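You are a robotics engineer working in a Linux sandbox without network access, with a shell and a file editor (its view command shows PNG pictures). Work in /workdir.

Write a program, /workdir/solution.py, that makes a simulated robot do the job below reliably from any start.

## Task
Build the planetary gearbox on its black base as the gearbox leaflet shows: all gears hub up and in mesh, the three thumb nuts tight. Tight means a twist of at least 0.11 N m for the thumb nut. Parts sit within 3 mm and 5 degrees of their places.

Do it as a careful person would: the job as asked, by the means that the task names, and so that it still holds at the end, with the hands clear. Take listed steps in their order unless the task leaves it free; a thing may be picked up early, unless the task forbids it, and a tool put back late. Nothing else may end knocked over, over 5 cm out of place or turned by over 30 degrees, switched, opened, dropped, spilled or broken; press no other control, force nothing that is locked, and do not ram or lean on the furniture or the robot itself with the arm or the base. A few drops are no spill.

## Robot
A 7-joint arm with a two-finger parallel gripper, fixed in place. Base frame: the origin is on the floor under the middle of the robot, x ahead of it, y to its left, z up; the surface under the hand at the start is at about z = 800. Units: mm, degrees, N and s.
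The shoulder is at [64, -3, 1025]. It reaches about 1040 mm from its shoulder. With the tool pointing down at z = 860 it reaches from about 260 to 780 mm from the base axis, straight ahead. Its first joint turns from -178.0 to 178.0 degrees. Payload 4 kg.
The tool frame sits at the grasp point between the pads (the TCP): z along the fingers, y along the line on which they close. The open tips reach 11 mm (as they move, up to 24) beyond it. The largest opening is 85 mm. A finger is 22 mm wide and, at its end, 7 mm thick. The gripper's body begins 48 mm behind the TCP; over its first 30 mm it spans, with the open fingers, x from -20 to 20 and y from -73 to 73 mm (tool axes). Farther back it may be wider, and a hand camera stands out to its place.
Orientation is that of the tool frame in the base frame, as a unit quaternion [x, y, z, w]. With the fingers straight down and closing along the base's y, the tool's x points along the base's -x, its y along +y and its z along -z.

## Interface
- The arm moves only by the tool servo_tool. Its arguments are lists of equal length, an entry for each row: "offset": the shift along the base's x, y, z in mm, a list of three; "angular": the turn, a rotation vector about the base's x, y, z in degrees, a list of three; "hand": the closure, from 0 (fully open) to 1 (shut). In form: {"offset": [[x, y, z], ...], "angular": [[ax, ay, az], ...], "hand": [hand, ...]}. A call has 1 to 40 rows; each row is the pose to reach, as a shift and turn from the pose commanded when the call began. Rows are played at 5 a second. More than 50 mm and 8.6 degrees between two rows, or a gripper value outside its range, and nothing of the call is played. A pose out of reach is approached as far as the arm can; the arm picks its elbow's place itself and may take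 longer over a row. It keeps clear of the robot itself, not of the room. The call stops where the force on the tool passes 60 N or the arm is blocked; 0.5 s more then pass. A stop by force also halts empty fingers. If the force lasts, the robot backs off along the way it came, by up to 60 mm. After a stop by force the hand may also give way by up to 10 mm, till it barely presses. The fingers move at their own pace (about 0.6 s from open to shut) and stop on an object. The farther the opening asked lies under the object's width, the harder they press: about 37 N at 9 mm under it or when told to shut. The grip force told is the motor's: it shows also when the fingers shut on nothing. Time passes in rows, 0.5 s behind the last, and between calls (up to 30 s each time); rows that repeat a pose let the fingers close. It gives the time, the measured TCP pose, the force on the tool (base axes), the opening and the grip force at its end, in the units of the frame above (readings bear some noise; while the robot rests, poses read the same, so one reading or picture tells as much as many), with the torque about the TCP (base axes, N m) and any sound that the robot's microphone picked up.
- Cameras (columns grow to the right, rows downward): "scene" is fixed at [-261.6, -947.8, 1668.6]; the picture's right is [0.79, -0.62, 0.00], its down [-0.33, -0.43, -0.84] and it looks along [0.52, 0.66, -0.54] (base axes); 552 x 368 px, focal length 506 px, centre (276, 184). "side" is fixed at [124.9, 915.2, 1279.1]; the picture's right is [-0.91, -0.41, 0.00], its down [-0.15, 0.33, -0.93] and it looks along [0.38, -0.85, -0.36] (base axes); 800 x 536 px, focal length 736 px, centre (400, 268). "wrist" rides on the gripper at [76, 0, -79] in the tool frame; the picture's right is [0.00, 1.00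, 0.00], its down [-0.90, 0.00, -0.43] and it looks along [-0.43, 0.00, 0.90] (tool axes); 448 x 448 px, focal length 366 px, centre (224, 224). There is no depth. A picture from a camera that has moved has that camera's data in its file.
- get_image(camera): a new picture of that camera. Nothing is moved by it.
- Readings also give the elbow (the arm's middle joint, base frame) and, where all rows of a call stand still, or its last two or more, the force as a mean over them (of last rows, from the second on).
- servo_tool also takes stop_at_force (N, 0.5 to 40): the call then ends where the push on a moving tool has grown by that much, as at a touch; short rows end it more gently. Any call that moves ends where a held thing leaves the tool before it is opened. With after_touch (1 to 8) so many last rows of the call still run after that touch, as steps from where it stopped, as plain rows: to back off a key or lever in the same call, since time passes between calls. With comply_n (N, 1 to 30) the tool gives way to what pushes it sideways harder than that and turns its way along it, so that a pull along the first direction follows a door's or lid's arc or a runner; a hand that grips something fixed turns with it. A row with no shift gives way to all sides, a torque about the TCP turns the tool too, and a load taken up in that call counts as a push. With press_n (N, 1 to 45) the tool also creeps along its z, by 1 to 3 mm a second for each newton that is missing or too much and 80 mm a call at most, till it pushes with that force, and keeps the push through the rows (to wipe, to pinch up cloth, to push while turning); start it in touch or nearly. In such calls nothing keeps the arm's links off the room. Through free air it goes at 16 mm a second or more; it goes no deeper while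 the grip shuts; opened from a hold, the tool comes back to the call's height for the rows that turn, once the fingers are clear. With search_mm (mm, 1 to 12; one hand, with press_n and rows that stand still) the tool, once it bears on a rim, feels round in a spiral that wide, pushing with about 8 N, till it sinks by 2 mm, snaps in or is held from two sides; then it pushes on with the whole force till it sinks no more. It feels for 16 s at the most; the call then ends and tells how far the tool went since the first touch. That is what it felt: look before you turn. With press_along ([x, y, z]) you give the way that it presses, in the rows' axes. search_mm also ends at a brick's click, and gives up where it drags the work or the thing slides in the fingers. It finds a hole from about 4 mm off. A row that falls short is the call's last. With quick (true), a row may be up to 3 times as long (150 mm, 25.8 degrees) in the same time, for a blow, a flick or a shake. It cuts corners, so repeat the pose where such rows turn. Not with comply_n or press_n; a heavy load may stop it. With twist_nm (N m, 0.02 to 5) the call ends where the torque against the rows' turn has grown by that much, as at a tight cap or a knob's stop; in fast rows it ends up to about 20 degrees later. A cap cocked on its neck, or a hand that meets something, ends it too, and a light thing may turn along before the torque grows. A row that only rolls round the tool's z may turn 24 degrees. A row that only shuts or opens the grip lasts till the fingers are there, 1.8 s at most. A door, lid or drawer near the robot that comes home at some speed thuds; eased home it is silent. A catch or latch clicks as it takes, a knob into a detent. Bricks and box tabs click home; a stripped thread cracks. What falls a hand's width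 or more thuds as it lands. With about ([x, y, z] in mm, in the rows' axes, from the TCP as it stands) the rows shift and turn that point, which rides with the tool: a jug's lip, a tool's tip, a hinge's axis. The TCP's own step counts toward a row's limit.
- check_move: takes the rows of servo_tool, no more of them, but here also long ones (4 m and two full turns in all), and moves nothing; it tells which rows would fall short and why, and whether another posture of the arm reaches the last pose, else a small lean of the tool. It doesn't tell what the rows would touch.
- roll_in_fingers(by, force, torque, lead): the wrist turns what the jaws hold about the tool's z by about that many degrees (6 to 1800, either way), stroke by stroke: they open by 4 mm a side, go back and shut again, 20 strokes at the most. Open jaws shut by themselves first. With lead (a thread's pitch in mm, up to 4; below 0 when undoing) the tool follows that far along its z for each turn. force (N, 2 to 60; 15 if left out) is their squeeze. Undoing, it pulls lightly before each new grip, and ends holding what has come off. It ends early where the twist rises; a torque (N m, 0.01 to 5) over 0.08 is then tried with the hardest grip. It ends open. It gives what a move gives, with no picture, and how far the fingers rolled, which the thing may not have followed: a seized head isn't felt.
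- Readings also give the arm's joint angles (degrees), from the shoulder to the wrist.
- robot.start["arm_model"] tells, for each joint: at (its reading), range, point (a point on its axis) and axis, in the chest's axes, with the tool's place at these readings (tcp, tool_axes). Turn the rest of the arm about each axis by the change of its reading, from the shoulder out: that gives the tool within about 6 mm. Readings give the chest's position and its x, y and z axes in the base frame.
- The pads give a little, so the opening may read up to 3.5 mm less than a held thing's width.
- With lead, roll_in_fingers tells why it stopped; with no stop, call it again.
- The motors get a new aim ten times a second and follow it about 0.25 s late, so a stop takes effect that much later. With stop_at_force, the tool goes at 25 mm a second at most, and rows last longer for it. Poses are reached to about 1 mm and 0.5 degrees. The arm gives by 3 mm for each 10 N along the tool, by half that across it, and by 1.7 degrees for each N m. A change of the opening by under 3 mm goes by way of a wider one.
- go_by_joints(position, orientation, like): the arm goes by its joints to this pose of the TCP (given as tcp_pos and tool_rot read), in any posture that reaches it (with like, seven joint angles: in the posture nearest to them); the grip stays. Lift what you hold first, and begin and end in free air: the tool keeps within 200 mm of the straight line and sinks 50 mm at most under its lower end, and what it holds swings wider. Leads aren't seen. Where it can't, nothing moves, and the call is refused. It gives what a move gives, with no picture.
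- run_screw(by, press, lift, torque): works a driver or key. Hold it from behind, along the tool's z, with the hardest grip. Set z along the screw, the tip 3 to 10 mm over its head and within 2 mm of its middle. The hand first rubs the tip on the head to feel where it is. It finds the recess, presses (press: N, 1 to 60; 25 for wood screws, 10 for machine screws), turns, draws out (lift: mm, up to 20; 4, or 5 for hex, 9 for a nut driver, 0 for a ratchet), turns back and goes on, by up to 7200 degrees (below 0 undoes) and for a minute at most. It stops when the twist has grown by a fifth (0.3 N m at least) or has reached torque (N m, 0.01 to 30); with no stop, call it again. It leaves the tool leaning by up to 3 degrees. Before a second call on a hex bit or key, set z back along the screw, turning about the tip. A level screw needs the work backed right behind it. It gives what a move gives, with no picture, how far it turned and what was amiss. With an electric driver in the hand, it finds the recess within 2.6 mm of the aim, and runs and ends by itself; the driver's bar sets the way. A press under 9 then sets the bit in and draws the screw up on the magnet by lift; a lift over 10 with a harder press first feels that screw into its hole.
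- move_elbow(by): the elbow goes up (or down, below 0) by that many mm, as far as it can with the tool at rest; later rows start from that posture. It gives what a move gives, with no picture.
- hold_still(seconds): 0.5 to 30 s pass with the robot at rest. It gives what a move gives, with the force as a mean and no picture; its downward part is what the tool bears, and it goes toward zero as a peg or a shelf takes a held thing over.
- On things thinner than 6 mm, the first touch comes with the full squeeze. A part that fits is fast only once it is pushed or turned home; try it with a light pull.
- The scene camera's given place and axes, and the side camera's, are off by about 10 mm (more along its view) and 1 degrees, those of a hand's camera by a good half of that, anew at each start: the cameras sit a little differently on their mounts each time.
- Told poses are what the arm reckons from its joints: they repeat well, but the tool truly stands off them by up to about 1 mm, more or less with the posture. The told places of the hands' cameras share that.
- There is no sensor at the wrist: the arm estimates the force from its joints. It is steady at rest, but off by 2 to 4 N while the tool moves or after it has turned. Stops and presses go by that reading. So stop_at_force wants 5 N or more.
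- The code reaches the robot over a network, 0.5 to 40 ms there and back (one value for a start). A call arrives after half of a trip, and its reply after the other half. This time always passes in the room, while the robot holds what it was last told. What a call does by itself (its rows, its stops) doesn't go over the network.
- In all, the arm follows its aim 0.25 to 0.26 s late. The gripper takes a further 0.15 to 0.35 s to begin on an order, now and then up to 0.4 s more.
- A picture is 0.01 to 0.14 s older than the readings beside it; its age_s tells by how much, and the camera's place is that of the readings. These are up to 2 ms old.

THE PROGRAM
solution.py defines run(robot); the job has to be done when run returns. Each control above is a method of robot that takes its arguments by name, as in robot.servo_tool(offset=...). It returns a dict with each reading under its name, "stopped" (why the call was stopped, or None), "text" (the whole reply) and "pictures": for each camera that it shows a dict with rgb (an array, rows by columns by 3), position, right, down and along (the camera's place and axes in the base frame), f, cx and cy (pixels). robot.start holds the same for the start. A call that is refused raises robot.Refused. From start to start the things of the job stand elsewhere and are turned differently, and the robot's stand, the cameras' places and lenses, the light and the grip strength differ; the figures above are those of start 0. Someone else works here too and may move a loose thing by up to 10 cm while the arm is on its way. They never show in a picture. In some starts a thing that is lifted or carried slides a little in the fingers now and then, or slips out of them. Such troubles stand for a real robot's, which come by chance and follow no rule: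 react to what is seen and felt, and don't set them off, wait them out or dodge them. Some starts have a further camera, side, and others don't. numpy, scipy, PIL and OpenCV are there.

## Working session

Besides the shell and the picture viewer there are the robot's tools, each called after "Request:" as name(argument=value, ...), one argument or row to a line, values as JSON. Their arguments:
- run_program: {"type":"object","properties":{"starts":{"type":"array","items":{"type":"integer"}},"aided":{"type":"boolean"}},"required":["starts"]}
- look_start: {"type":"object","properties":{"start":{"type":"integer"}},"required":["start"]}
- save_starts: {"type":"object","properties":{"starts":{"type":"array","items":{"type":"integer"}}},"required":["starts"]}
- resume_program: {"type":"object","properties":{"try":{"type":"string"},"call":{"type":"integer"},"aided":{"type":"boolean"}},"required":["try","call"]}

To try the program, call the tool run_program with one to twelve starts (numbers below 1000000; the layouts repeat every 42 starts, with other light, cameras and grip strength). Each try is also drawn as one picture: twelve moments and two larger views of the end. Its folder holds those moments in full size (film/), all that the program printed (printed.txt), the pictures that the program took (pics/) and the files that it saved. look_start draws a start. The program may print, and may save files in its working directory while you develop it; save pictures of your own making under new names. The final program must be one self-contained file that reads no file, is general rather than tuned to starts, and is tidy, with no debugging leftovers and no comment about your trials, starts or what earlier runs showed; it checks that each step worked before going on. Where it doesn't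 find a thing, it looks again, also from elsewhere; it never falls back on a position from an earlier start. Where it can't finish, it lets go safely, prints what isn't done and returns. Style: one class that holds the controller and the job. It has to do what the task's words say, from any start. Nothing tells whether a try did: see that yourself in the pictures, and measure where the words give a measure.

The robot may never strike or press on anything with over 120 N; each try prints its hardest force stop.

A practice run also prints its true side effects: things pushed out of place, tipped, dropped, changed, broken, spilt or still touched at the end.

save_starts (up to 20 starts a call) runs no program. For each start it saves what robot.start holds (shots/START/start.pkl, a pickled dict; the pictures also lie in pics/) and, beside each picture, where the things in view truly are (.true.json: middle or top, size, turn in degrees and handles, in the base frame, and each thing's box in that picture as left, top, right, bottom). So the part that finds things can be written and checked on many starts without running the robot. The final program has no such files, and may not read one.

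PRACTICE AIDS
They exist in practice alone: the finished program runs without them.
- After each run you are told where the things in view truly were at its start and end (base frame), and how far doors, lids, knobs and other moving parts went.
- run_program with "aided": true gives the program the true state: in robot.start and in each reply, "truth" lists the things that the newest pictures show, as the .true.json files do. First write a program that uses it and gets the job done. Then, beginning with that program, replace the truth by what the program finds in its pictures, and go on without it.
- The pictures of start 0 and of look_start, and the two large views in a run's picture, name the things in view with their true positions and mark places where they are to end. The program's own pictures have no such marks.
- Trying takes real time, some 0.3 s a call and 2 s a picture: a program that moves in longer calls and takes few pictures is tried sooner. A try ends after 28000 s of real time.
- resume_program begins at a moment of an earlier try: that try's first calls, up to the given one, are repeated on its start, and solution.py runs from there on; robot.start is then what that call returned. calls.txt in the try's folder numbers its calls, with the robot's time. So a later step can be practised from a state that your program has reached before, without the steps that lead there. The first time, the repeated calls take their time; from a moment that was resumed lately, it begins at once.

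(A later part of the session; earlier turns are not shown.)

```bash
cd /workdir/dev; cat p3_model.py p4_bench.py
```

```text
# ---------------------------------------------------------------- the parts' shapes

def circle(radius, centre=(0.0, 0.0)):
    return radius * towards(np.arange(0, 360, 7.5))[:, :2] + np.asarray(centre)[:2]


def rectangle(near, far, side):
    return np.array([(near, -side), (far, -side), (far, side), (near, side)], float)


def repeated(corners, count):
    """An outline made of a few corners, repeated round the axis."""
    spins = np.exp(2j * np.pi * np.arange(count) / count)
    points = (spins[:, None] * np.array([complex(x, y) for x, y in corners])).ravel()
    return np.c_[points.real, points.imag]


def mirrored(half):
    return [(x, -y) for x, y in half] + half[::-1]


def filled(shape, points):
    index = np.clip(((points - shape.corner) / shape.cell).astype(int), 0, np.array(shape.voxels.shape) - 1)
    return shape.voxels[index[..., 0], index[..., 1], index[..., 2]]


def solid(name, prisms, step, bevel=0.0, cell=0.4, **facts):
    """A part made of prisms (outline, bottom, top, solid or hollow), with points on its edges.

    `period` is the turn after which the part looks the same (0 if it is round). `rests` lists
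    the tilts and heights of the middle at which it can lie. `bands` are the cylinders by which it
    can be held (diameter, height, lowest level for the fingers); it is fitted by the first.
    `usual` is the score of a good match to a picture.
    """
    radius = max(np.linalg.norm(outline, axis=1).max() for outline, *_ in prisms)
    height = max(top for _, _, top, is_solid in prisms if is_solid)
    shape = SimpleNamespace(name=name, radius=radius, height=height, middle=height / 2 * Z, cell=cell,
                            corner=np.array([-radius - 2, -radius - 2, -2]), **facts)
    width = int((2 * radius + 4) / shape.cell)
    levels = np.arange(-2, height + 2, shape.cell) + shape.cell / 2
    shape.voxels = np.zeros((width, width, len(levels)), bool)
    rims, walls = [], []
    for outline, bottom, top, is_solid in prisms:
        fine = np.zeros((3 * width, 3 * width), np.uint8)
        cv2.fillPoly(fine, [((outline - shape.corner[:2]) * 3 / shape.cell).astype(np.int32)], 1)
        shape.voxels[(fine.T[1::3, 1::3, None] > 0) & (levels > bottom) & (levels < top)] = is_solid
        corners = np.c_[outline, np.zeros(len(outline))]
        sides = np.roll(corners, -1, axis=0) - corners
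        normals = np.cross(unit(sides), Z) * (1 if is_solid else -1)
        ends = np.r_[0, np.cumsum(np.linalg.norm(sides, axis=1))]
        for run in np.arange(step / 2, ends[-1], step):
            k = np.searchsorted(ends, run) - 1
            point = corners[k] + unit(sides[k]) * (run - ends[k])
            rims += [(point + z * Z, unit(sides[k]), normals[k], up * Z) for z, up in ((bottom, -1), (top, 1))]
        walls += [(corner + z * Z, normals[k - 1], normals[k])
                  for k, corner in enumerate(corners) for z in np.arange(bottom + step / 2, top, step)]
    rims, walls = np.array(rims), np.reshape(walls, (-1, 3, 3))
    point, _, out, up = np.moveaxis(rims, 1, 0)
    out, up = 1.5 * cell * out, 1.5 * cell * up
    shape.rims = rims[filled(shape, point - out - up)
                      & ~filled(shape, point + out - up) & ~filled(shape, point + up - out)]
    shape.rims[:, 0] += bevel * (shape.rims[:, 3] - shape.rims[:, 2])
    out = 1.5 * cell * unit(walls[:, 1] + walls[:, 2])
    shape.walls = walls[filled(shape, walls[:, 0] - out) & ~filled(shape, walls[:, 0] + out)]
    coarse = shape.voxels[::3, ::3, ::3]
    shape.skin = (np.argwhere(coarse & ~ndimage.binary_erosion(coarse)) * 3 + 0.5) * shape.cell + shape.corner
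    return shape


TEETH = repeated(mirrored([(9.45, 1.55), (11.2, 1.6), (12.4, 1.25), (13.6, 0.45)]), 12)
INNER_TEETH = repeated(mirrored([(37.95, 2.3), (34.3, 0.4)]), 36)
SPOKES = repeated(mirrored([(3.0, 4.7), (39.0, 4.7)]), 3)
ARMS = repeated(mirrored([(5.6, 9.5)] + [(55 + x, y) for x, y, _ in 9.5 * towards(np.arange(90, 0, -20.0))]), 3)
ARM_HOLES = POST_CIRCLE * towards(np.array(POST_ANGLES))
GEAR_RESTS = ((0, 10), (22, 6), (34, 7), (62, 12), (90, 13), (125, 12), (180, 10))

PIN = solid("planet pin", [(circle(3.9), 0.6, 29.4, True)],
            step=0.8, bevel=0.45, count=3, colour="plain", usual=0.55, period=0,
            rests=((0, 15), (90, 4)), bands=((8, 23, 16), (8, 23, None)))
# A polished pin mirrors what it stands on, so the rim of its foot does not show.
STANDING_PIN = SimpleNamespace(**{**vars(PIN), "rims": PIN.rims[PIN.rims[:, 3, 2] > 0]})
PLANET = solid("planet gear", [(TEETH, 0, 12, True), (circle(7.4), 12, 19.7, True), (circle(4), 0, 19.7, False)],
               step=1.2, count=3, colour="plain", usual=0.5, period=30,
               rests=GEAR_RESTS, bands=((15.5, 17, 13), (27, 6, None)))
SUN = solid("sun gear", [(TEETH, 0, 12, True), (circle(8.6), 12, 20.7, True), (circle(4), 0, 20.7, False)],
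            step=1.2, count=1, colour="brass", usual=0.42, period=30,
            rests=GEAR_RESTS, bands=((17.5, 17, 13), (27, 6, None)))
NUT = solid("thumb nut", [(circle(6.4), 0, 5.6, True), (circle(10.7), 5.6, 14.6, True), (circle(3), 0, 14.6, False)],
            step=1.0, count=3, colour="brass", usual=0.8, period=0,
            rests=((0, 7.3), (18, 8.5), (47, 10), (90, 11), (155, 5), (180, 7.3)), bands=((22, 10, 4), (22, 10, None)))
RING = solid("ring gear",
             [(circle(44.8), 0, 26.4, True), (circle(38), 12, 26.4, False), (INNER_TEETH, 0, 12, False),
              (SPOKES, 22, 26.4, True), (circle(10.7), 22, 37.6, True), (circle(6), 37.6, 66.8, True)],
             step=2.2, count=1, colour="red", usual=0.55, period=120,
             rests=((0, 34), (8, 31), (90, 45), (137, 31)), bands=((12, 56, 44), (12, 56, None)))
BRIDGE = solid("bearing bridge",
               [(ARMS, 0, 5.7, True), (circle(16.9), 0, 17.1, True), (circle(6), 0, 17.1, False)]
               + [(circle(3.2, hole), 0, 5.7, False) for hole in ARM_HOLES],
               step=2.0, count=1, colour="blue", usual=0.8, period=120,
               rests=((0, 9), (8, 7)), bands=((34, 12, 7.5),))
PLATE = solid("base plate", [(rectangle(PLATE_FRONT, PLATE_BACK, PLATE_SIDE), 0, PLATE_THICKNESS, True)],
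              step=2.5, cell=1.0, usual=0.6)
DARK_PRINT = rectangle(-137, -69.5, 36.6) - [0, 134.2]
LEAFLET = solid("leaflet", [(rectangle(-LEAFLET_LENGTH / 2, LEAFLET_LENGTH / 2, LEAFLET_WIDTH / 2), 0, 2, True),
                            (DARK_PRINT, 0, 2, False)],
                step=5.0, cell=1.0, usual=0.8)


# ---------------------------------------------------------------- matching shapes to pictures

def edge_field(image):
    """Edge directions as doubled angles (complex); a clear edge has a length near one."""
    smooth = cv2.GaussianBlur(np.sqrt(image + np.float32(8)), (0, 0), 0.8)
    slope = (cv2.Scharr(smooth, -1, 1, 0) + 1j * cv2.Scharr(smooth, -1, 0, 1)) / 32
    energy = (np.abs(slope) ** 2).sum(axis=2)
    return ((slope ** 2).sum(axis=2) / (energy + 0.01 + 5 * np.median(energy))).astype(np.complex64)


def visible_edges(shape, pose, view, most=None):
    """The edge points that the view shows: places, pixels and normals in the picture."""
    eye = apply(inverse(pose), origin(view.camera))
    facing = np.einsum("nij,nj->ni", shape.walls[:, 1:], eye - shape.walls[:, 0])
    walls = shape.walls[facing[:, 0] * facing[:, 1] < 0]
    points = np.r_[shape.rims[:, 0], walls[:, 0]]
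    along = np.r_[shape.rims[:, 1], np.tile(Z, (len(walls), 1))]
    out = unit(np.r_[shape.rims[:, 2] + shape.rims[:, 3], walls[:, 1] + walls[:, 2]])
    if most and len(points) > most:
        some = np.linspace(0, len(points) - 1, most).astype(int)
        points, along, out = points[some], along[some], out[some]
    steps = np.geomspace(1, np.hypot(2 * shape.radius, shape.height), 26)[:, None, None]
    seen = ~filled(shape, points + 1.4 * shape.cell * out + steps * unit(eye - points)).any(axis=0)
    seen &= np.abs((along * unit(eye - points)).sum(axis=1)) < 0.98
    points, along = apply(pose, points[seen]), along[seen] @ pose[:3, :3].T
    pixels = project(view, points)
    along = project(view, points + 0.1 * along) - pixels
    seen = unhidden(view, points)
    return points[seen], pixels[seen], unit(along[seen])[:, ::-1] * [1, -1]


def match_scores(shape, pose, views, offsets=np.zeros((1, 3)), most=None):
    """How well the shape's edges lie on the pictures' (1 is good), for each shift of the pose.

    Every direction of edge counts alike, so that a long straight edge is no match.
    """
    total, count = np.zeros(len(offsets)), 0
    middle = apply(pose, shape.middle)
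    for view in views:
        _, pixels, normals = visible_edges(shape, pose, view, most)
        flat = [1, view.field.shape[1]]
        moves = np.rint(project(view, middle + offsets) - project(view, middle)).astype(int) @ flat
        found = view.field.take(moves[:, None] + np.rint(pixels).astype(int) @ flat, mode="clip")
        wanted = (normals[:, 0] - 1j * normals[:, 1]) ** 2
        weights = 1 / (3 + (np.outer(wanted, wanted.conj()).real > 0.8).sum(axis=1))
        total += (found @ (wanted * weights).astype(np.complex64)).real
        count += weights.sum()
    return total / max(count, 2) / shape.usual


def edge_offsets(view, pixels, normals, span):
    """Distance along each normal to the likeliest edge within `span` pixels, and its weight."""
    steps = np.arange(-span - 1, span + 1.01, 0.25)
    profile = np.sqrt(np.maximum(sample(view.image, pixels[:, None] + normals[:, None] * steps[:, None],
                                        cv2.INTER_CUBIC), 0) + 8)
    slope = np.linalg.norm(profile[:, 6:] - profile[:, :-6], axis=2)
    middle, before, after = slope[:, 1:-1], slope[:, :-2], slope[:, 2:]
    peaks = middle * (middle >= before) * (middle > after)
    best = (np.sqrt(peaks) * np.exp(-0.5 * (steps[4:-4] / span) ** 2)).argmax(axis=1)
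    peak, before, after = (a[np.arange(len(best)), best] for a in (peaks, before, after))
    between = np.clip(0.5 * (after - before) / np.maximum(2 * peak - before - after, 1e-6), -0.5, 0.5)
    return steps[4:-4][best] + 0.25 * between, peak ** 2 / (peak ** 2 + 1.0)


def refine(shape, pose, views, slack=(20, 20, 20, 40, 40, 40), axes=np.eye(3), spans=(3, 2.5, 2, 1.5, 1.5)):
    """Moves the pose onto the pictures' edges; gives it with its score.

    `slack` is how far it may be expected to shift along and turn about the three `axes`.
    """
    moved = np.zeros(6)
    stiffness = np.diag(1 / np.square(slack))
    for span in spans:
        middle = apply(pose, shape.middle)
        rows, gaps, weights = [np.zeros((0, 6))], [[]], [[]]
        for view in views:
            points, pixels, normals = visible_edges(shape, pose, view)
            if len(points) == 0:
                continue
            gap, weight = edge_offsets(view, pixels, normals, span)
            per_mm = np.stack([((project(view, points + 0.1 * a) - pixels) * normals).sum(1) * 10 for a in axes.T], 1)
            rows.append(np.c_[per_mm, np.radians(np.cross((points - middle) @ axes, per_mm))])
            gaps.append(gap)
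            weights.append(weight)
        rows, gaps, weights = (np.concatenate(a) for a in (rows, gaps, weights))
        step = np.zeros(6)
        for _ in range(4):
            weighted = rows.T * (weights / (1 + ((gaps - rows @ step) / (0.35 * span)) ** 2))
            step = np.linalg.solve(weighted @ rows + stiffness, weighted @ gaps - stiffness @ moved)
        moved += step
        pose = placed(turn(axes @ step[3:]) @ pose, shape.middle, middle + axes @ step[:3])
    return pose, float(match_scores(shape, pose, views)[0])


def level_grid(reach, step):
    x, y = np.meshgrid(*[np.arange(-reach, reach + 0.01, step)] * 2)
    return np.c_[x.ravel(), y.ravel(), np.zeros(x.size)]


def attitudes(shape, tilt):
    """Turns that cover all the ways in which the shape can lie at this tilt."""
    spins = np.arange(0, shape.period, 6.0 if shape.period == 30 else 4.0) if shape.period else [0]
    headings = np.linspace(0, 360, int(np.ceil(44 * np.sqrt(abs(np.sin(np.radians(tilt)))) + 0.01)), endpoint=False)
    return [turn(towards(heading) * tilt) @ turn(Z * spin) for heading in headings for spin in spins]


# ---------------------------------------------------------------- the bench
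# A map has one cell for each mm of the base's frame, rows along x and columns along y.

MAP_CORNER, MAP_SIZE = np.array([-330, -660]), (800, 1320)
MAP_X, MAP_Y = (cells + corner for cells, corner in zip(np.ogrid[:MAP_SIZE[0], :MAP_SIZE[1]], MAP_CORNER))
PLATE_AREA = (MAP_X > PLATE_FRONT - 1) & (MAP_X < PLATE_BACK + 1) & (np.abs(MAP_Y) < PLATE_SIDE + 1)


def map_cells(base, points):
    cells = np.rint(apply(inverse(base), points)[..., :2]).astype(int) - MAP_CORNER
    return tuple(np.moveaxis(np.clip(cells, 0, np.array(MAP_SIZE) - 1), -1, 0))


def map_points(base, rows, columns, height):
    return apply(base, np.stack(np.broadcast_arrays(rows + MAP_CORNER[0], columns + MAP_CORNER[1],
                                                    height - base[2, 3]), axis=-1))


def grown(heights, margin):
    return cv2.dilate(heights, cv2.getStructuringElement(cv2.MORPH_ELLIPSE, (2 * margin + 1,) * 2))


def behind_plate(eye, base, points):
    local, eye = apply(inverse(base), points), apply(inverse(base), eye)
    hidden = np.zeros(local.shape[:-1], bool)
    for level in (0, -PLATE_THICKNESS):
        x, y, _ = np.moveaxis(local + (eye - local) * (level - local[..., 2:]) / (eye[2] - local[..., 2:]), -1, 0)
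        hidden |= (x > PLATE_FRONT - 2) & (x < PLATE_BACK + 2) & (np.abs(y) < PLATE_SIDE + 2)
    return hidden & (local[..., 2] < -PLATE_THICKNESS)


def in_sight(view, base, points):
    """Which points the view shows, hidden by neither a finger nor the base's plate."""
    return unhidden(view, points) & ~behind_plate(origin(view.camera), base, points)


def mosaic(base, views, layers, height, favour_overhead=4):
    """A map of the mean of the views' layers, as they lie on a level plane."""
    points = map_points(base, *(np.mgrid[:MAP_SIZE[0]:2, :MAP_SIZE[1]:2] + 0.5), height)
    total, weights = 0, 1e-30
    for view, layer in zip(views, layers):
        weight = in_sight(view, base, points) * unit(origin(view.camera) - points)[..., 2] ** favour_overhead
        total = total + np.atleast_3d(sample(layer, project(view, points))) * weight[..., None]
        weights = weights + weight[..., None]
    return cv2.resize((total / weights).astype(np.float32), MAP_SIZE[::-1])


def specks(image):
    """Contrast of all that is small in every direction; long edges and plain surfaces have none."""
    grey = cv2.pyrDown(np.sqrt(image.mean(axis=2, dtype=np.float32) + 8))
    ends = np.rint(14 * towards(np.arange(0, 180, 10.0))[:, :2]).astype(int)
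    lines = [cv2.line(np.zeros((29, 29), np.uint8), (14 - end).tolist(), (14 + end).tolist(), 1) for end in ends]
    without_dark = np.min([cv2.morphologyEx(grey, cv2.MORPH_CLOSE, line) for line in lines], axis=0)
    without_bright = np.max([cv2.morphologyEx(grey, cv2.MORPH_OPEN, line) for line in lines], axis=0)
    return cv2.pyrUp(np.clip(without_dark - without_bright - 0.15, 0, 1.5))


def colour_mask(view, colour):
    """Where a picture has the colour; plain steel is told by its contrast alone."""
    red, green, blue = np.moveaxis(view.image.astype(np.float32), -1, 0)
    if colour == "red":
        return red > 1.9 * green + 10
    if colour == "blue":
        return (blue > 1.7 * red + 10) & (green > 0.3 * blue + 0.6 * red)
    if colour == "brass":
        return brassiness(view.image) > 0.33
    return specks(view.image)


def raised_points(views):
    """Points of printed or textured things, from features that neighbouring views share."""
    sift = cv2.SIFT_create(700, contrastThreshold=0.02)
    features = [sift.detectAndCompute(v.image.mean(axis=2).astype(np.uint8), v.clear.astype(np.uint8)) for v in views]
    points = [np.zeros((0, 3))]
    for (a, (keys_a, codes_a)), (b, (keys_b, codes_b)) in itertools.combinations(zip(views, features), 2):
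        if min(len(keys_a), len(keys_b)) < 5 or not 60 < np.linalg.norm(origin(a.camera) - origin(b.camera)) < 260:
            continue
        matches = cv2.BFMatcher(cv2.NORM_L2, True).match(codes_a, codes_b)
        pixels = np.array([(keys_a[m.queryIdx].pt, keys_b[m.trainIdx].pt) for m in matches])
        found = cv2.triangulatePoints(inverse(a.camera)[:3], inverse(b.camera)[:3],
                                      ((pixels[:, 0] - a.centre) / a.f).T, ((pixels[:, 1] - b.centre) / b.f).T)
        found = (found[:3] / found[3]).T
        points.append(found[np.linalg.norm(project(a, found) - pixels[:, 0], axis=1) < 1.2])
    return np.concatenate(points)


def find_leaflet(base, views):
    """Pose of the leaning leaflet's middle, or None: a plane through its print, then its outline."""
    points = apply(inverse(base), raised_points(views)) + PLATE_HEIGHT * Z
    points = points[(points[:, 2] > 8) & (points[:, 2] < 270) & (points[:, 0] > PLATE_BACK + 20)]
    if len(points) < 10:
        return None
    votes = []
    for skew in np.arange(-25, 25, 0.5):
        feet = points @ towards(skew) - points[:, 2] / np.tan(np.radians(LEAFLET_LEAN))
        counts = (np.abs(feet - feet[:, None]) < 2.5).sum(axis=1)
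        votes.append((counts.max(), skew, feet[counts.argmax()]))
    _, skew, foot = max(votes)
    pose = base @ turn(Z * skew) @ shift([foot, 0, -PLATE_HEIGHT]) @ turn(-Y * LEAFLET_LEAN)
    poses = [pose @ shift([LEAFLET_LENGTH / 2 + 5, y, -2]) for y in range(-360, 361, 2)]
    pose = max(poses, key=lambda p: match_scores(LEAFLET, p, views[-7:], most=120)[0])
    pose, score = refine(LEAFLET, pose, views, slack=(5, 5, 2, 0.5, 0.5, 1))
    return pose if score > 0.75 else None


def boxes_round(mask, smallest):
    """The mask's larger patches, each filled out to the rectangle round it."""
    mask = cv2.morphologyEx(mask.astype(np.uint8), cv2.MORPH_OPEN, np.ones((5, 5)))
    boxes = np.zeros(MAP_SIZE, np.uint8)
    for outline in cv2.findContours(mask, cv2.RETR_EXTERNAL, cv2.CHAIN_APPROX_SIMPLE)[0]:
        if cv2.contourArea(outline) > smallest:
            cv2.fillConvexPoly(boxes, np.rint(cv2.boxPoints(cv2.minAreaRect(outline))).astype(np.int32), 1)
    return boxes > 0


def chart_bench(base, views):
    """Map of the heights of all but the loose parts, and of where on the bench a part can lie."""
    bench = base[2, 3] - PLATE_HEIGHT
    leaflet_pose = find_leaflet(base, views)
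    if leaflet_pose is None:
        return None
    leaflet = np.zeros(MAP_SIZE, np.float32)
    face = apply(leaflet_pose, level_grid(50, 0.5) / 100 * [LEAFLET_LENGTH, LEAFLET_WIDTH, 0])
    leaflet[map_cells(base, face)] = np.maximum(face[:, 2] - bench, RACK + 2)
    leaflet = grown(leaflet, 3)
    low, high = (mosaic(base, views, [v.image for v in views], bench + level, 30) for level in (BOARD, RACK))
    light = low.mean(axis=2)
    bright = light > 0.72 * np.median(light[light > 1])
    front = np.argmax(bright.sum(axis=1) > 0.6 * np.maximum((light > 1).sum(axis=1), 500))
    top = (light > 1) & (leaflet == 0)
    top[:front + 4] = False
    blue_low, blue_high = ((m[..., 2] - m[..., 0]) / (m[..., 2] + m[..., 0] + 1) for m in (low, high))
    bare = np.median(blue_low[top & bright])
    limit = (bare + np.median(blue_low[top & bright & (blue_low > bare + 0.05)])) / 2
    boards = boxes_round(top & bright & (blue_low > limit), 9000)
    rack = boxes_round(ndimage.binary_erosion(boards, iterations=7) & (blue_high < limit)
                       & (high.mean(axis=2) > np.median(light[boards])), 1500)
    bins = boxes_round((low[..., 2] > 2.2 * low[..., 1] + 15) & (leaflet == 0), 700)

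    uncharted = (MAP_X > 300) | (MAP_Y < -540) | (MAP_Y > 580)
    patches = [(boards, BOARD), (rack, RACK), (bins, 80), (PLATE_AREA, PLATE_HEIGHT), (uncharted, 100),
               (np.hypot(MAP_X, MAP_Y) < 4.5, PLATE_HEIGHT + SHAFT_TOP)]
    patches += [(np.hypot(MAP_X - post[0], MAP_Y - post[1]) < radius, PLATE_HEIGHT + height)
                for post in ARM_HOLES for radius, height in ((6.5, SHOULDER), (3.5, STUD_TOP))]
    heights = leaflet
    for mask, height in patches:
        heights[mask] = np.maximum(heights[mask], height)
    return heights + np.float32(bench), top & (grown(heights, 3) <= RACK)


def peaks_of(base, layer, least, most, heights):
    """The points of a map's strongest peaks."""
    cells = np.argwhere((layer == cv2.dilate(layer, np.ones((15, 15)))) & (layer > least))
    cells = cells[np.argsort(-layer[tuple(cells.T)])[:most]]
    return map_points(base, *cells.T, heights[tuple(cells.T)])


def colour_map(base, views, colour, heights):
    return mosaic(base, views, [colour_mask(view, colour) for view in views], heights[::2, ::2])


def likely_places(base, views, shape, allowed, floors):
    """Where the pictures show something of the shape's colour and size: the best points, and a grid over the base."""
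    heights = floors + (20 if shape is RING else 7)
    evidence = colour_map(base, views, shape.colour, heights)
    spread = shape.radius * (0.8 if shape is RING or shape is PIN else 0.45)
    on_bench, anywhere = (cv2.GaussianBlur(layer, (0, 0), spread) for layer in (evidence * allowed, evidence))
    least, most = (0.04, 45) if shape is PIN else (0.12, 20)
    grid = np.nonzero((MAP_X % 14 == 0) & (MAP_Y % 14 == 0) & (np.hypot(MAP_X - 7, MAP_Y) < 105) & (anywhere > least))
    return peaks_of(base, on_bench, least, most, heights), map_points(base, *grid, heights[grid])


def arrivals(base, views, earlier_views, allowed, floors):
    """Where small things have come to lie since the earlier pictures, which were taken from the same places."""
    now, before = (colour_map(base, these, "plain", floors + 5) for these in (views, earlier_views))
    return peaks_of(base, cv2.GaussianBlur((now - before) * allowed, (0, 0), 4), 0.25, 8, floors + 5)


def best_pose(shape, views, point, floors, reach, rests):
    """The best matching pose near a point, among these ways of resting on these floors."""
    slack = (9, 9, 0.5, 1, 1, 20) if shape is PIN else (9, 9, 2, 9, 9, 20)
    shape = STANDING_PIN if shape is PIN and rests == PIN.rests[:1] else shape
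    step = np.linalg.norm(origin(views[0].camera) - point) / views[0].f * 1.2
    offsets = np.concatenate([level_grid(reach, step) + (floor - floors[0]) * Z for floor in floors])
    trials = []
    for tilt, height in rests:
        ranked = []
        for attitude in attitudes(shape, tilt):
            pose = placed(attitude, shape.middle, np.r_[point[:2], floors[0] + height])
            scores = match_scores(shape, pose, views[:3], offsets, 160)
            ranked.append((scores.max(), shift(offsets[scores.argmax()]) @ pose))
        trials += sorted(ranked, key=lambda trial: -trial[0])[:3]
    best = max((refine(shape, pose, views, slack) for _, pose in trials), key=lambda fit: fit[1])
    return max(best, refine(shape, best[0], views, slack, spans=(6, 5, 4, 3, 2, 1.5)), key=lambda fit: fit[1])


# ---------------------------------------------------------------- ways to hold a part

# Where on the pads a part may lie: how far beside their middle, and how far up from their tips.
PAD_PLACES = ((0, 6), (0, 3), (-3, 4), (3, 4), (-6, 3.5), (6, 3.5), (-8.6, 2.2), (8.6, 2.2))


def new_part(shape, pose, score=0.0):
    """`misses` counts the failed tries to take the part."""
    return SimpleNamespace(shape=shape, pose=pose, score=score, misses=0)


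def middle_of(part):
    return apply(part.pose, part.shape.middle)


def touches(part, point, margin):
    """Whether, seen from above, the point lies on the part or within the margin of it."""
    return np.linalg.norm((apply(part.pose, part.shape.skin) - point)[:, :2], axis=1).min() < margin + 2


def holds(part, bands, pitches):
    """Tool poses in the part's frame that close across its axis, each with its width and a penalty."""
    uphill = bearing(part.pose[2, :3])
    for (width, height, lowest), pitch in itertools.product(bands, pitches):
        sine, cosine = np.sin(np.radians(pitch)), np.cos(np.radians(pitch))
        if lowest is None:
            places = PAD_PLACES
        elif abs(pitch) <= 30:
            aside = np.clip(pitch / 4, -5, 5)
            places = [(aside, (height - lowest - (11 - abs(aside)) * abs(sine)) / cosine)]
        else:
            continue
        tip, fingers = finger_reach(width - 2), finger_points(width + 2)
        for aside, depth in places:
            hold = placed(turn(Y * pitch) @ turn(X * 180), [aside, 0, tip - depth], height * Z)
            if not filled(part.shape, apply(hold, fingers)).any():
                penalty = abs(aside) + 3 * max(0, 4 - depth) + 5 * (lowest is None) + 0.5 * abs(pitch)
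                yield from ((turn(Z * (uphill + spin)) @ hold, width, penalty) for spin in range(0, 360, 15))


def straddles(part, base):
    """Like holds, but closing level round the whole part from any side, however it lies."""
    skin = apply(part.pose, part.shape.skin) - middle_of(part)
    for heading in np.r_[bearing(axis_of(part.pose)) + np.arange(0, 360, 15), spin_of(base) + np.arange(0, 360, 90)]:
        across = towards(heading + 90)
        low, high = (skin @ across).min() - 0.5, (skin @ across).max() + 0.5
        skew = abs(wrap(angle_between(across, axis_of(part.pose)), 90))
        places = PAD_PLACES + ((-9, 0), (9, 0)) if high - low < 70 else ()
        for lean, (aside, depth) in itertools.product((-45, -28, -16, -8, 0, 8, 16, 28, 45), places):
            pose = placed(turn(Z * heading) @ turn(Y * lean) @ turn(X * 180),
                          [aside, 0, finger_reach(high - low - 6) - depth], middle_of(part) + across * (low + high) / 2)
            yield inverse(part.pose) @ pose, round(high - low), 2 * abs(aside) + 3 * max(0, 4 - depth) + skew / 2


def set_down_attitudes(hold, tilt):
    """Turns of a part that leave it at this tilt with the fingers closing level."""
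    tips = [turn(hold[:3, 1] * angle) for angle in {tilt, -tilt}]
    return [turn(Z * heading) @ tip for heading in range(0, 360, 20) for tip in tips]


def held_pose(shape, grip, view):
    """The held part's pose and score; it may have sunk or spun between the pads if it then matches clearly better."""
    fits = []
    for sunk, spin in itertools.product((0, 2, 3, 4, 5, 6.5, 8), range(-15, 15, 5) if shape.period else [0]):
        pose, score = refine(shape, shift(-sunk * Z) @ view.tool @ grip @ turn(Z * spin), [view],
                             slack=(0.3, 0.3, 0.05, 0.1, 0.3, 3), axes=view.tool[:3, :3], spans=(3, 2, 1.5))
        fits.append((score - 0.3 * (sunk > 0) - 0.01 * sunk - 0.1 * (spin != 0), pose, score))
    return max(fits, key=lambda fit: fit[0])[1:]


def seated_pose(shape, pose, views):
    """The pose and score of a part on its pin or stud, where a gear may have turned."""
    found, score = max((refine(shape, pose @ turn(Z * spin), views, slack=(0.6, 0.6, 0.5, 0.1, 0.1, 5))
                        for spin in (range(-15, 15, 5) if shape.period else [0])), key=lambda fit: fit[1])
    return shift(origin(pose)) @ turn(Z * spin_of(found)), score * (np.linalg.norm(origin(found) - origin(pose)) < 2.5)


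def centred(grip):
    """A part's pose in the tool frame once the pads have closed on it."""
    axis = axis_of(grip)
    if abs(axis[1]) > 0.35:
        return grip
    return placed(swing(axis, unit(axis * [1, 0, 1])) @ grip, 12 * Z, apply(grip, 12 * Z) * [1, 0, 1])
```

```bash
cd /workdir/dev; cat p5_arm.py p6_parts.py
```

```text
class GearboxBuilder:
    """The arm's controller and the job."""

    def __init__(self, robot):
        self.robot = robot
        self.reading = robot.start
        self.arm = robot.start["arm_model"]
        self.chest = shift(robot.start["chest position"])
        self.chest[:3, :3] = np.array(robot.start["chest axes"]).T
        self.shoulder = apply(self.chest, self.arm["point"][0][:2] + self.arm["point"][1][2:])
        self.closure = 0.0
        self.aim = self.tool
        self.mount = inverse(self.tool) @ self.told_camera(robot.start["pictures"]["wrist"])
        self.mount_error = np.eye(4)
        self.base = None
        self.bench = BENCH_GUESS
        self.ground = None
        self.bench_top = None
        self.floors = None
        self.maps = {}
        self.first_views = []
        self.arrivals = []
        self.mistaken = []
        self.loose = []
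        self.fitted = []
        self.held = None
        self.setbacks = 0
        self.chance = np.random.default_rng(0)

    # ------------------------------------------------------------ the arm

    @property
    def tool(self):
        pose = shift(self.reading["tcp_pos"])
        pose[:3, :3] = Rotation.from_quat(self.reading["tool_rot"]).as_matrix()
        return pose

    @property
    def opening(self):
        return self.reading["gripper_width"]

    def azimuth(self, point):
        return bearing(point - self.shoulder)

    def roll_of(self, pose):
        """Turn of the hand from its middle position, in which the camera is on the far side."""
        return wrap(spin_of(pose) - self.azimuth(apply(pose, WRIST)))

    def attitude(self, point, roll=0.0, lean=0.0):
        """Tool attitude over a point, with the fingers leaning away from the robot."""
        out = self.azimuth(point)
        return tool_attitude(towards(out) * np.sin(np.radians(lean)) - Z * np.cos(np.radians(lean)), out + roll)

    def forward(self, joints):
        """Tool pose at these joint angles, with a point on each joint's axis and its direction."""
        chain, points, axes = self.chest, [], []
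        for angle, rest, point, axis in zip(joints, self.arm["at"], self.arm["point"], self.arm["axis"]):
            point, axis = np.array(point), np.array(axis)
            points.append(apply(chain, point))
            axes.append(chain[:3, :3] @ axis)
            chain = chain @ placed(turn(axis * (angle - rest)), point, point)
        tool = shift(self.arm["tcp"])
        tool[:3, :3] = np.array(self.arm["tool_axes"]).T
        return chain @ tool, np.array(points), np.array(axes)

    def solve(self, pose, joints):
        """Joint angles for the pose with the third joint as given, the wrist bent down and room to spare, or None."""
        joints, moving = np.array(joints, float), [0, 1, 3, 4, 5, 6]
        low, high = np.array(self.arm["range"]).T
        for _ in range(25):
            now, points, axes = self.forward(joints)
            error = np.r_[(origin(pose) - origin(now)) / 300, np.radians(turn_vector(pose @ inverse(now)))]
            if np.linalg.norm(error) < 1e-3:
                inside = (joints > low + [5, 5, 5, 12, 5, 4, 8]) & (joints < high - [5, 5, 5, 2, 5, 4, 8])
                bend = np.cos(np.radians(joints[4])) * np.sin(np.radians(joints[5]))
                return joints if inside.all() and joints[5] > 0 and bend > 0.2 else None
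            jacobian = np.c_[np.cross(axes, origin(now) - points) / 300, axes][moving].T
            step = np.degrees(np.linalg.solve(jacobian.T @ jacobian + 1e-4 * np.eye(6), jacobian.T @ error))
            joints[moving] += step * min(1.0, 25 / np.abs(step).max())
        return None

    def posture(self, pose):
        """Joint angles that reach the pose with the elbow up, or None."""
        return self.solve(pose, [self.azimuth(apply(pose, WRIST)), 35, 0, 80, 0, 65, self.roll_of(pose)])

    def command(self, control, aim=None, **arguments):
        """Calls a control and keeps track of the commanded pose; says whether it ran to its end."""
        try:
            self.reading = control(**arguments)
        except self.robot.Refused:
            return False
        done = not self.reading["stopped"] and "out of reach" not in self.reading["text"]
        self.aim = aim if done and aim is not None else self.tool
        return done

    def play(self, poses, **options):
        """One servo call through these tool poses; says whether it ran to its end."""
        start = self.aim
        done = self.command(self.robot.servo_tool, None if "press_n" in options else poses[-1],
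                            offset=[(origin(p) - origin(start)).tolist() for p in poses],
                            angular=[turn_vector(p @ inverse(start)).tolist() for p in poses],
                            hand=[self.closure] * len(poses), **options)
        if "on the row's line" in self.reading["text"]:
            self.aim = min(paced([start] + poses, 1), key=lambda pose: row_count(pose, self.tool, 50))
        return done

    def glide(self, pose, speed=100.0, **options):
        """Moves straight to a pose and comes to rest; says whether it got there."""
        rows = paced([self.aim, pose], speed) + [pose]
        return all(self.play(rows[k:k + 40], **options) for k in range(0, len(rows), 40))

    def swing_to(self, goal, last):
        """Moves all joints evenly to a pose and its posture, in stages short enough for the arm to take no detour."""
        first = np.array(self.reading["joint angles"])
        stages = np.linspace(first, last, int(np.abs(last - first)[:6].max() / 45) + 2)[1:]
        poses = [self.forward(joints)[0] for joints in stages[:-1]] + [goal]
        return all(self.command(self.robot.go_by_joints, pose, position=origin(pose).tolist(), like=joints.tolist(),
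                                orientation=Rotation.from_matrix(pose[:3, :3]).as_quat().tolist())
                   for pose, joints in zip(poses, stages))

    def set_opening(self, opening):
        closure = float(np.clip(1 - opening / WIDE_OPEN, 0, 1))
        if closure != self.closure:
            self.closure = closure
            self.play([self.aim] * 3)

    def heights_with(self, parts):
        heights = self.ground.copy()
        for part in parts:
            points = apply(part.pose, part.shape.skin)
            np.maximum.at(heights, map_cells(self.base, points), points[:, 2] + 0.6)
        return heights

    def chart_obstacles(self, without=None):
        """Height maps of all that stands on the bench, widened by several margins."""
        parts = [part for part in self.loose + self.fitted if part.shape is not PIN or part.score > LIKELY]
        heights = self.heights_with([part for part in parts if part is not without])
        self.maps = {margin: grown(heights, margin) for margin in (1, 2, 4, 6, 12)}

    def headroom(self, points, margin):
        return float((points[:, 2] - self.maps[margin][map_cells(self.base, points)]).min())

    def clearance(self, pose, fingers, roomy=False):
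        """Least height of the hand over whatever is under it or close beside it."""
        return min(self.headroom(apply(pose, fingers), 6 if roomy else 2),
                   self.headroom(apply(pose, BODY_POINTS), 12 if roomy else 6) - (10 if roomy else 4))

    def open_in_the_clear(self, opening):
        """Moves the empty fingers, after rising if they would brush something."""
        if self.maps:
            swept = np.concatenate([finger_points(o) for o in np.linspace(self.opening, opening, 6)])
            lift = 6 - self.headroom(apply(self.aim, swept), 6)
            if lift > 0:
                self.glide(self.within_reach(shift(lift * Z) @ self.aim), speed=80)
        self.set_opening(opening)

    def within_reach(self, pose):
        """The pose, shifted level just enough for the elbow to be neither straight nor folded."""
        span = apply(pose, WRIST) - self.shoulder
        level = np.linalg.norm(span[:2])
        nearest, farthest = np.sqrt(np.maximum(np.square([252, 730]) - span[2] ** 2, 0))
        return shift(towards(bearing(span)) * (np.clip(level, nearest, farthest) - level)) @ pose

    def cheapest(self, choices):
        """Of (cost, tool pose) pairs, the cheapest pose within reach."""
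        ranked = sorted(choices, key=lambda choice: choice[0] + self.whim())
        return next((pose for _, pose in ranked if self.posture(pose) is not None), None)

    def whim(self):
        """A random cost, so that what has just failed is tried in another way."""
        return self.chance.uniform(0, 5 * self.setbacks)

    def way_is_clear(self, first, last):
        """Whether the hand and its load pass over everything as the joints move evenly between two postures."""
        points = np.r_[finger_points(self.opening), BODY_POINTS]
        if self.held:
            points = np.r_[points, apply(self.held.grip, self.held.shape.skin[::5])]
        way = np.linspace(first, last, int(np.abs((last - first) * [1, 1, 1, 1, 0.5, 0.5, 0.2]).max()) + 2)
        return not self.maps or all(self.headroom(apply(self.forward(joints)[0], points), 12) > 13
                                    for joints in self.chance.permutation(way))

    def lookout(self, point=X):
        """A tool pose well above everything, near the robot on the side of the point."""
        place = apply(turn(Z * bearing(point)), LOOKOUT)
        return shift(place) @ self.attitude(place)

    def travel(self, goal):
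        """Goes to a pose, by way of the lookout if there is no shorter way; says whether it got there."""
        held = self.holding()
        return self.hop(goal) or (held == self.holding() and self.hop(self.lookout(origin(goal))) and self.hop(goal))

    def hop(self, goal):
        """Rises as far as need be, swings over and comes down to a pose; says whether it got there."""
        ends, postures = [self.aim, goal], [np.array(self.reading["joint angles"]), self.posture(goal)]
        if postures[1] is None:
            return False
        for level in np.arange(min(self.aim[2, 3], goal[2, 3]), LOOKOUT[2] + 100, 15):
            for k, pose in enumerate((self.aim, goal)):
                for straightening in (0, 0.25, 0.5) if level > pose[2, 3] else ():
                    lean = swing(axis_of(pose), axis_of(pose) - straightening * (axis_of(pose) + Z))
                    raised = self.within_reach(placed(lean @ pose, 0 * Z, np.r_[pose[:2, 3], level]))
                    joints = self.solve(raised, postures[k])
                    if joints is not None:
                        ends[k], postures[k] = raised, joints
                        break
            if self.way_is_clear(*postures):
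                return ((ends[0] is self.aim or self.glide(ends[0])) and self.swing_to(ends[1], postures[1])
                        and (ends[1] is goal or self.glide(goal)))
        return False

    # ------------------------------------------------------------ the camera

    @staticmethod
    def told_camera(picture):
        pose = shift(picture["position"])
        axes = np.array([picture["right"], picture["down"], picture["along"]]).T
        pose[:3, :3] = Rotation.from_matrix(axes).as_matrix()
        return pose

    def look(self):
        picture = self.robot.get_image(camera="wrist")["pictures"]["wrist"]
        told = self.told_camera(picture)
        view = SimpleNamespace(
            image=np.asarray(picture["rgb"], np.uint8), told=told, camera=told @ self.mount_error,
            f=picture["f"], centre=np.array([picture["cx"], picture["cy"]]) - 0.5,
            tool=self.tool, opening=self.opening)
        fingers = np.zeros(view.image.shape[:2], np.uint8)
        for block in finger_blocks(view.opening):
            corners = np.rint(project(view, apply(view.tool, block))).astype(np.int32)
            cv2.fillConvexPoly(fingers, cv2.convexHull(corners), 1)
        view.clear = cv2.dilate(fingers, np.ones((5, 5))) == 0
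        view.field = edge_field(view.image)
        return view

    def look_at(self, point, distance, roll=0.0, lean=25.0):
        """A picture with the point in its middle, or None; the hand leans further if reach needs it."""
        for extra in (0, 5, 10, 15, 20, 25, -10, -20, -30):
            pose = placed(self.attitude(point, roll, lean + extra), apply(self.mount, distance * Z), point)
            if self.posture(pose) is not None:
                return self.look() if self.travel(pose) else None
        return None

    # ------------------------------------------------------------ the base

    def find_base(self):
        height = BENCH_GUESS + PLATE_HEIGHT
        self.hop(self.lookout())
        for reach, azimuth in itertools.product((520, 400, 640), (0, 35, -35, 65, -65)):
            point = self.shoulder * [1, 1, 0] + reach * towards(azimuth) + height * Z
            view = self.look_at(point, 430, lean=35)
            rough = view and spot_base(view, height)
            if rough is not None and self.calibrate(rough):
                return
        raise RuntimeError("the gearbox base was not found")

    def calibrate(self, rough):
        """Solves for the camera's mounting error and the base's pose from views of the bushes."""
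        views, sightings = [], []

        def poses(q):
            return rough @ shift(q[:3]) @ turn(Z * q[3]), shift(q[4:7]) @ turn(q[7:])

        def misfit(q):
            base, error = poses(q)
            bushes = bush_points(base)
            pixels = [project(view, bushes[k], view.told @ error) - pixel for view, k, pixel in sightings]
            return np.r_[np.ravel(pixels), 0.3 * q / [99, 99, 5, 99, 5, 5, 10, 1, 1, 1]]

        q, residue = np.zeros(10), np.inf
        for aside, distance, roll, lean in (
                (0, 300, 0, 25), (110, 290, 0, 25), (-110, 290, 0, 25), (0, 200, 0, 25), (0, 210, -75, 0),
                (0, 210, -150, 0), (0, 220, -140, 22), (0, 210, 0, 0), (0, 210, 75, 0), (0, 220, 140, 22),
                (0, 210, 150, 0), (0, 330, 70, 15)):
            base, self.mount_error = poses(q)
            view = self.look_at(origin(base) + aside * towards(self.azimuth(origin(base)) + 90), distance, roll, lean)
            if view is None:
                continue
            spotted = spot_base(view, base[2, 3])
            if spotted is None and not views:
                return False
            if spotted is not None:
                base = shift(origin(spotted)) @ turn(Z * (spin_of(base) + wrap(spin_of(spotted) - spin_of(base), 120)))
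            pixels = [bush_pixel(view, guess) for guess in bush_points(base)]
            sightings += [(view, k, pixel) for k, pixel in enumerate(pixels) if pixel is not None]
            views.append(view)
            solution = least_squares(misfit, q, loss="soft_l1", f_scale=0.5)
            q, residue = solution.x, np.median(np.abs(solution.fun))
        if len(sightings) < 15 or residue > 0.8:
            self.mount_error = np.eye(4)
            return False
        base, self.mount_error = poses(q)
        self.mount = self.mount @ self.mount_error
        self.base = min((base @ turn(Z * third) for third in (0, 120, 240)),
                        key=lambda pose: plate_lightness(views, pose))
        self.bench = self.base[2, 3] - PLATE_HEIGHT
        return True

    def view_base(self):
        """Pictures the base from four sides, and notes from them where it is and how its gears' teeth stand."""
        self.open_in_the_clear(WIDE_OPEN)
        views = [self.look_at(origin(self.base) - 20 * Z, 270, roll, 5) for roll in (135, 45, -45, -135)]
        views = [view for view in views if view]
        self.follow_base(views)
        for gear in self.fitted_of(SUN) + self.fitted_of(PLANET):
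            gear.pose, _ = seated_pose(gear.shape, gear.pose, views)
        return views

    def follow_base(self, views):
        """The base is not bolted down. If it has shifted, the bench has to be surveyed anew."""
        plate, offsets = self.base @ shift(-PLATE_THICKNESS * Z), level_grid(105, 1.5)
        trials = [(match_scores(PLATE, pose, views, offsets, 120), pose)
                  for pose in (plate @ turn(Z * spin) for spin in range(-30, 31, 2))]
        scores, plate = max(trials, key=lambda trial: trial[0].max())
        plate, score = refine(PLATE, shift(offsets[scores.argmax()]) @ plate, views, slack=(9, 9, 0.01, 0.01, 0.01, 9))
        moved = plate @ shift(PLATE_THICKNESS * Z) @ inverse(self.base)
        if score > 0.5 and np.abs(bush_points(moved @ self.base) - bush_points(self.base)).max() > 1.6:
            self.base = moved @ self.base
            self.loose = []
            for part in self.fitted:
                part.pose = moved @ part.pose


    # ------------------------------------------------------------ finding the loose parts

    def fitted_of(self, shape):
        return [part for part in self.fitted if part.shape is shape]

    def still_to_fit(self, shape):
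        return shape.count - len(self.fitted_of(shape))

    def on_base(self, part):
        return middle_of(part)[2] > self.base[2, 3]

    def best_views(self, views, point, radius):
        rim = point + radius * towards(np.arange(0, 360, 45.0))
        shares = [(in_sight(view, self.base, rim).mean(), view) for view in views]
        costs = [(np.linalg.norm(origin(view.camera) - point) / share ** 2, view)
                 for share, view in shares if share > 0.6]
        return [view for _, view in sorted(costs, key=lambda pair: pair[0])[:4]]

    def recognise(self, shape, point, views, reach):
        """The best match for a part of this shape near the point, however it lies."""
        part = new_part(shape, shift(point - shape.middle))
        views = self.best_views(views, point, shape.radius + 4)
        if len(views) < 2:
            return part
        around = map_cells(self.base, point + level_grid(shape.radius + 4, 2))
        floors, counts = np.unique(self.floors[around], return_counts=True)
        for rests in (shape.rests[:1], shape.rests[1:2], shape.rests[2:]):
            if rests and (part.score < SURE or shape is NUT):
                pose, score = best_pose(shape, views, point, floors[np.argsort(-counts)[:3]], reach, rests)
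                middle = apply(pose, shape.middle)
                under = map_cells(self.base, middle + level_grid(3, 3))
                if score > part.score and middle[2] > np.maximum(self.floors[under], self.ground[under]).min():
                    part.pose, part.score = pose, score
        return part

    def weighed(self, match):
        """A match counts for more where something has newly come to lie."""
        match.score *= 1.6 if any(touches(match, point, 1) for point in self.arrivals) else 1
        return match

    def survey(self, missing, stagger):
        """Pictures the base and the bench round it, and lists the parts that are still loose."""
        rows = ((-125, range(-400, 401, 160)), (0, range(480, -481, -160)),
                (140, (-400, -250, -110, 0, 110, 250, 400)))
        views = self.view_base()
        views += filter(None, [self.look_at(apply(self.base, [x + stagger / 2, y + stagger, -PLATE_HEIGHT]), 320)
                               for x, row in rows for y in row])
        self.ground, self.bench_top = chart_bench(self.base, views) or (self.ground, self.bench_top)
        if self.ground is None:
            return
        self.floors = np.where(self.ground > self.bench + RACK + 1, np.float32(self.bench), self.ground)
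        on_plate = ndimage.binary_erosion(PLATE_AREA, iterations=2)
        self.floors[on_plate] = np.round(grown(self.heights_with(self.fitted), 4))[on_plate]
        if not stagger:
            self.first_views = self.first_views or views
            self.arrivals = arrivals(self.base, views, self.first_views, self.bench_top, self.floors)
        self.loose = []
        for shape in (RING, BRIDGE, NUT, SUN, PLANET, PIN):
            if self.still_to_fit(shape):
                self.loose += self.find_parts(shape, views, shape is missing)
        self.chart_obstacles()

    def find_parts(self, shape, views, thorough):
        """The loose parts of a shape; a thorough search goes on to the base itself if one is lacking."""
        on_bench, on_base = likely_places(self.base, views, shape, self.bench_top, self.floors)
        matches, parts = [], []
        for places, reach in ((on_bench, 8), (self.arrivals, 14), (on_base, 8)):
            matches += [self.weighed(self.recognise(shape, point, views, reach)) for point in places
                        if not any(touches(part, point, 3) for part in self.loose)]
            parts = self.best_of(shape, matches)
            if not thorough or sum(part.score > SURE for part in parts) == self.still_to_fit(shape):
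                break
        return parts

    def best_of(self, shape, matches):
        """As many distinct matches as there are parts to fit; for pins, which are faint, also doubtful ones."""
        parts, wanted = [], self.still_to_fit(shape)
        known = self.loose + [other for other in self.mistaken if other.shape is shape]
        for part in sorted(matches, key=lambda match: -match.score):
            if (wanted and part.score > (0.4 if shape is PIN else 0.3)
                    and not any(touches(other, middle_of(part), 3) for other in known + parts)):
                parts.append(part)
                wanted -= part.score > SURE or shape is not PIN
        return parts

    def close_view(self, point, radius, others):
        """A picture of the point from as near as is safe, from another side than the other views."""
        points = np.r_[finger_points(self.opening), BODY_POINTS]
        rim = point + radius * towards(np.arange(0, 360, 45.0)) - 5 * Z
        choices = []
        for roll, lean in itertools.product(range(-150, 151, 30), (-5, 10, 25, 45)):
            for distance in range(150 + int(radius), 300, 15):
                pose = placed(self.attitude(point, roll, lean), apply(self.mount, distance * Z), point)
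                if self.headroom(apply(pose, points), 12) > 14:
                    eye = apply(pose, origin(self.mount))
                    apart = min([angle_between(eye - point, origin(view.camera) - point) for view in others] + [40])
                    cost = distance + 0.15 * abs(roll - self.roll_of(self.aim)) - 4 * apart
                    cost += 1.5 * abs(angle_between(eye - point, Z) - 28)
                    choices.append((cost + 300 * behind_plate(eye, self.base, rim).mean(), pose))
                    break
        pose = self.cheapest(choices)
        return self.look() if pose is not None and self.travel(pose) else None

    def inspect(self, part, shape, least):
        """Looks closely from several sides whether the part is there and of this shape, and how it lies."""
        self.open_in_the_clear(WIDE_OPEN)
        views = []
        for _ in range(3):
            views += filter(None, [self.close_view(middle_of(part), shape.radius, views)])
            seen = self.recognise(shape, middle_of(part), views, reach=9)
            if seen.score > SURE:
                break
        if self.weighed(seen).score < least:
            return False
        part.shape, part.pose, part.score = shape, seen.pose, seen.score
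        self.settle(part)
        return True

    def settle(self, part):
        """A part is not sunk into what it lies on; if it is nearly upright on a flat place, it is exactly so."""
        floor = self.floors[map_cells(self.base, middle_of(part) + level_grid(6, 3))].min()
        sunk = floor + min(height for _, height in part.shape.rests) - middle_of(part)[2]
        part.pose = shift(np.clip(sunk, 0, 2.5) * Z) @ part.pose
        foot = origin(part.pose) + part.shape.radius * towards(np.arange(0, 360, 30.0))
        flat = np.ptp(self.floors[map_cells(self.base, foot)]) < 1
        if tilt_of(part.pose) < (8 if flat or part.shape.radius < 20 else 1):
            part.pose = plumb(part.pose, part.shape.height * 0.7 * Z)

    def locate(self, shape):
        """A loose part of this shape, freshly measured; looks over the whole bench again if need be."""
        for surveys, stagger in enumerate((None, 0, 50, -50, 0)):
            if surveys:
                self.mistaken = self.mistaken if surveys < 3 else []
                self.survey(shape if self.maps else None, stagger)
            alike = [part for part in self.loose
                     if part.shape is shape or (part.shape.colour == shape.colour and part.score < SURE)]
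            alike.sort(key=lambda p: (p.shape is not shape, not self.on_base(p), self.whim() / 50 - p.score))
            doubtful = []
            for part in alike:
                if self.inspect(part, shape, LIKELY if surveys < 4 or self.on_base(part) else 0.5):
                    if part.score > SURE or shape is not PIN or self.on_base(part):
                        return part
                    doubtful.append(part)
                elif part.shape is shape:
                    if part.score > SURE and not surveys:
                        break
                    self.dismiss(part)
            if doubtful:
                return max(doubtful, key=lambda p: p.score - self.whim() / 100)
        raise RuntimeError(f"no {shape.name} was found")

    def dismiss(self, part):
        """Notes that a match was no part, or none that can be taken."""
        self.mistaken.append(part)
        self.forget(part)

    def forget(self, part):
        self.loose = [other for other in self.loose if other is not part]
        self.chart_obstacles()
```

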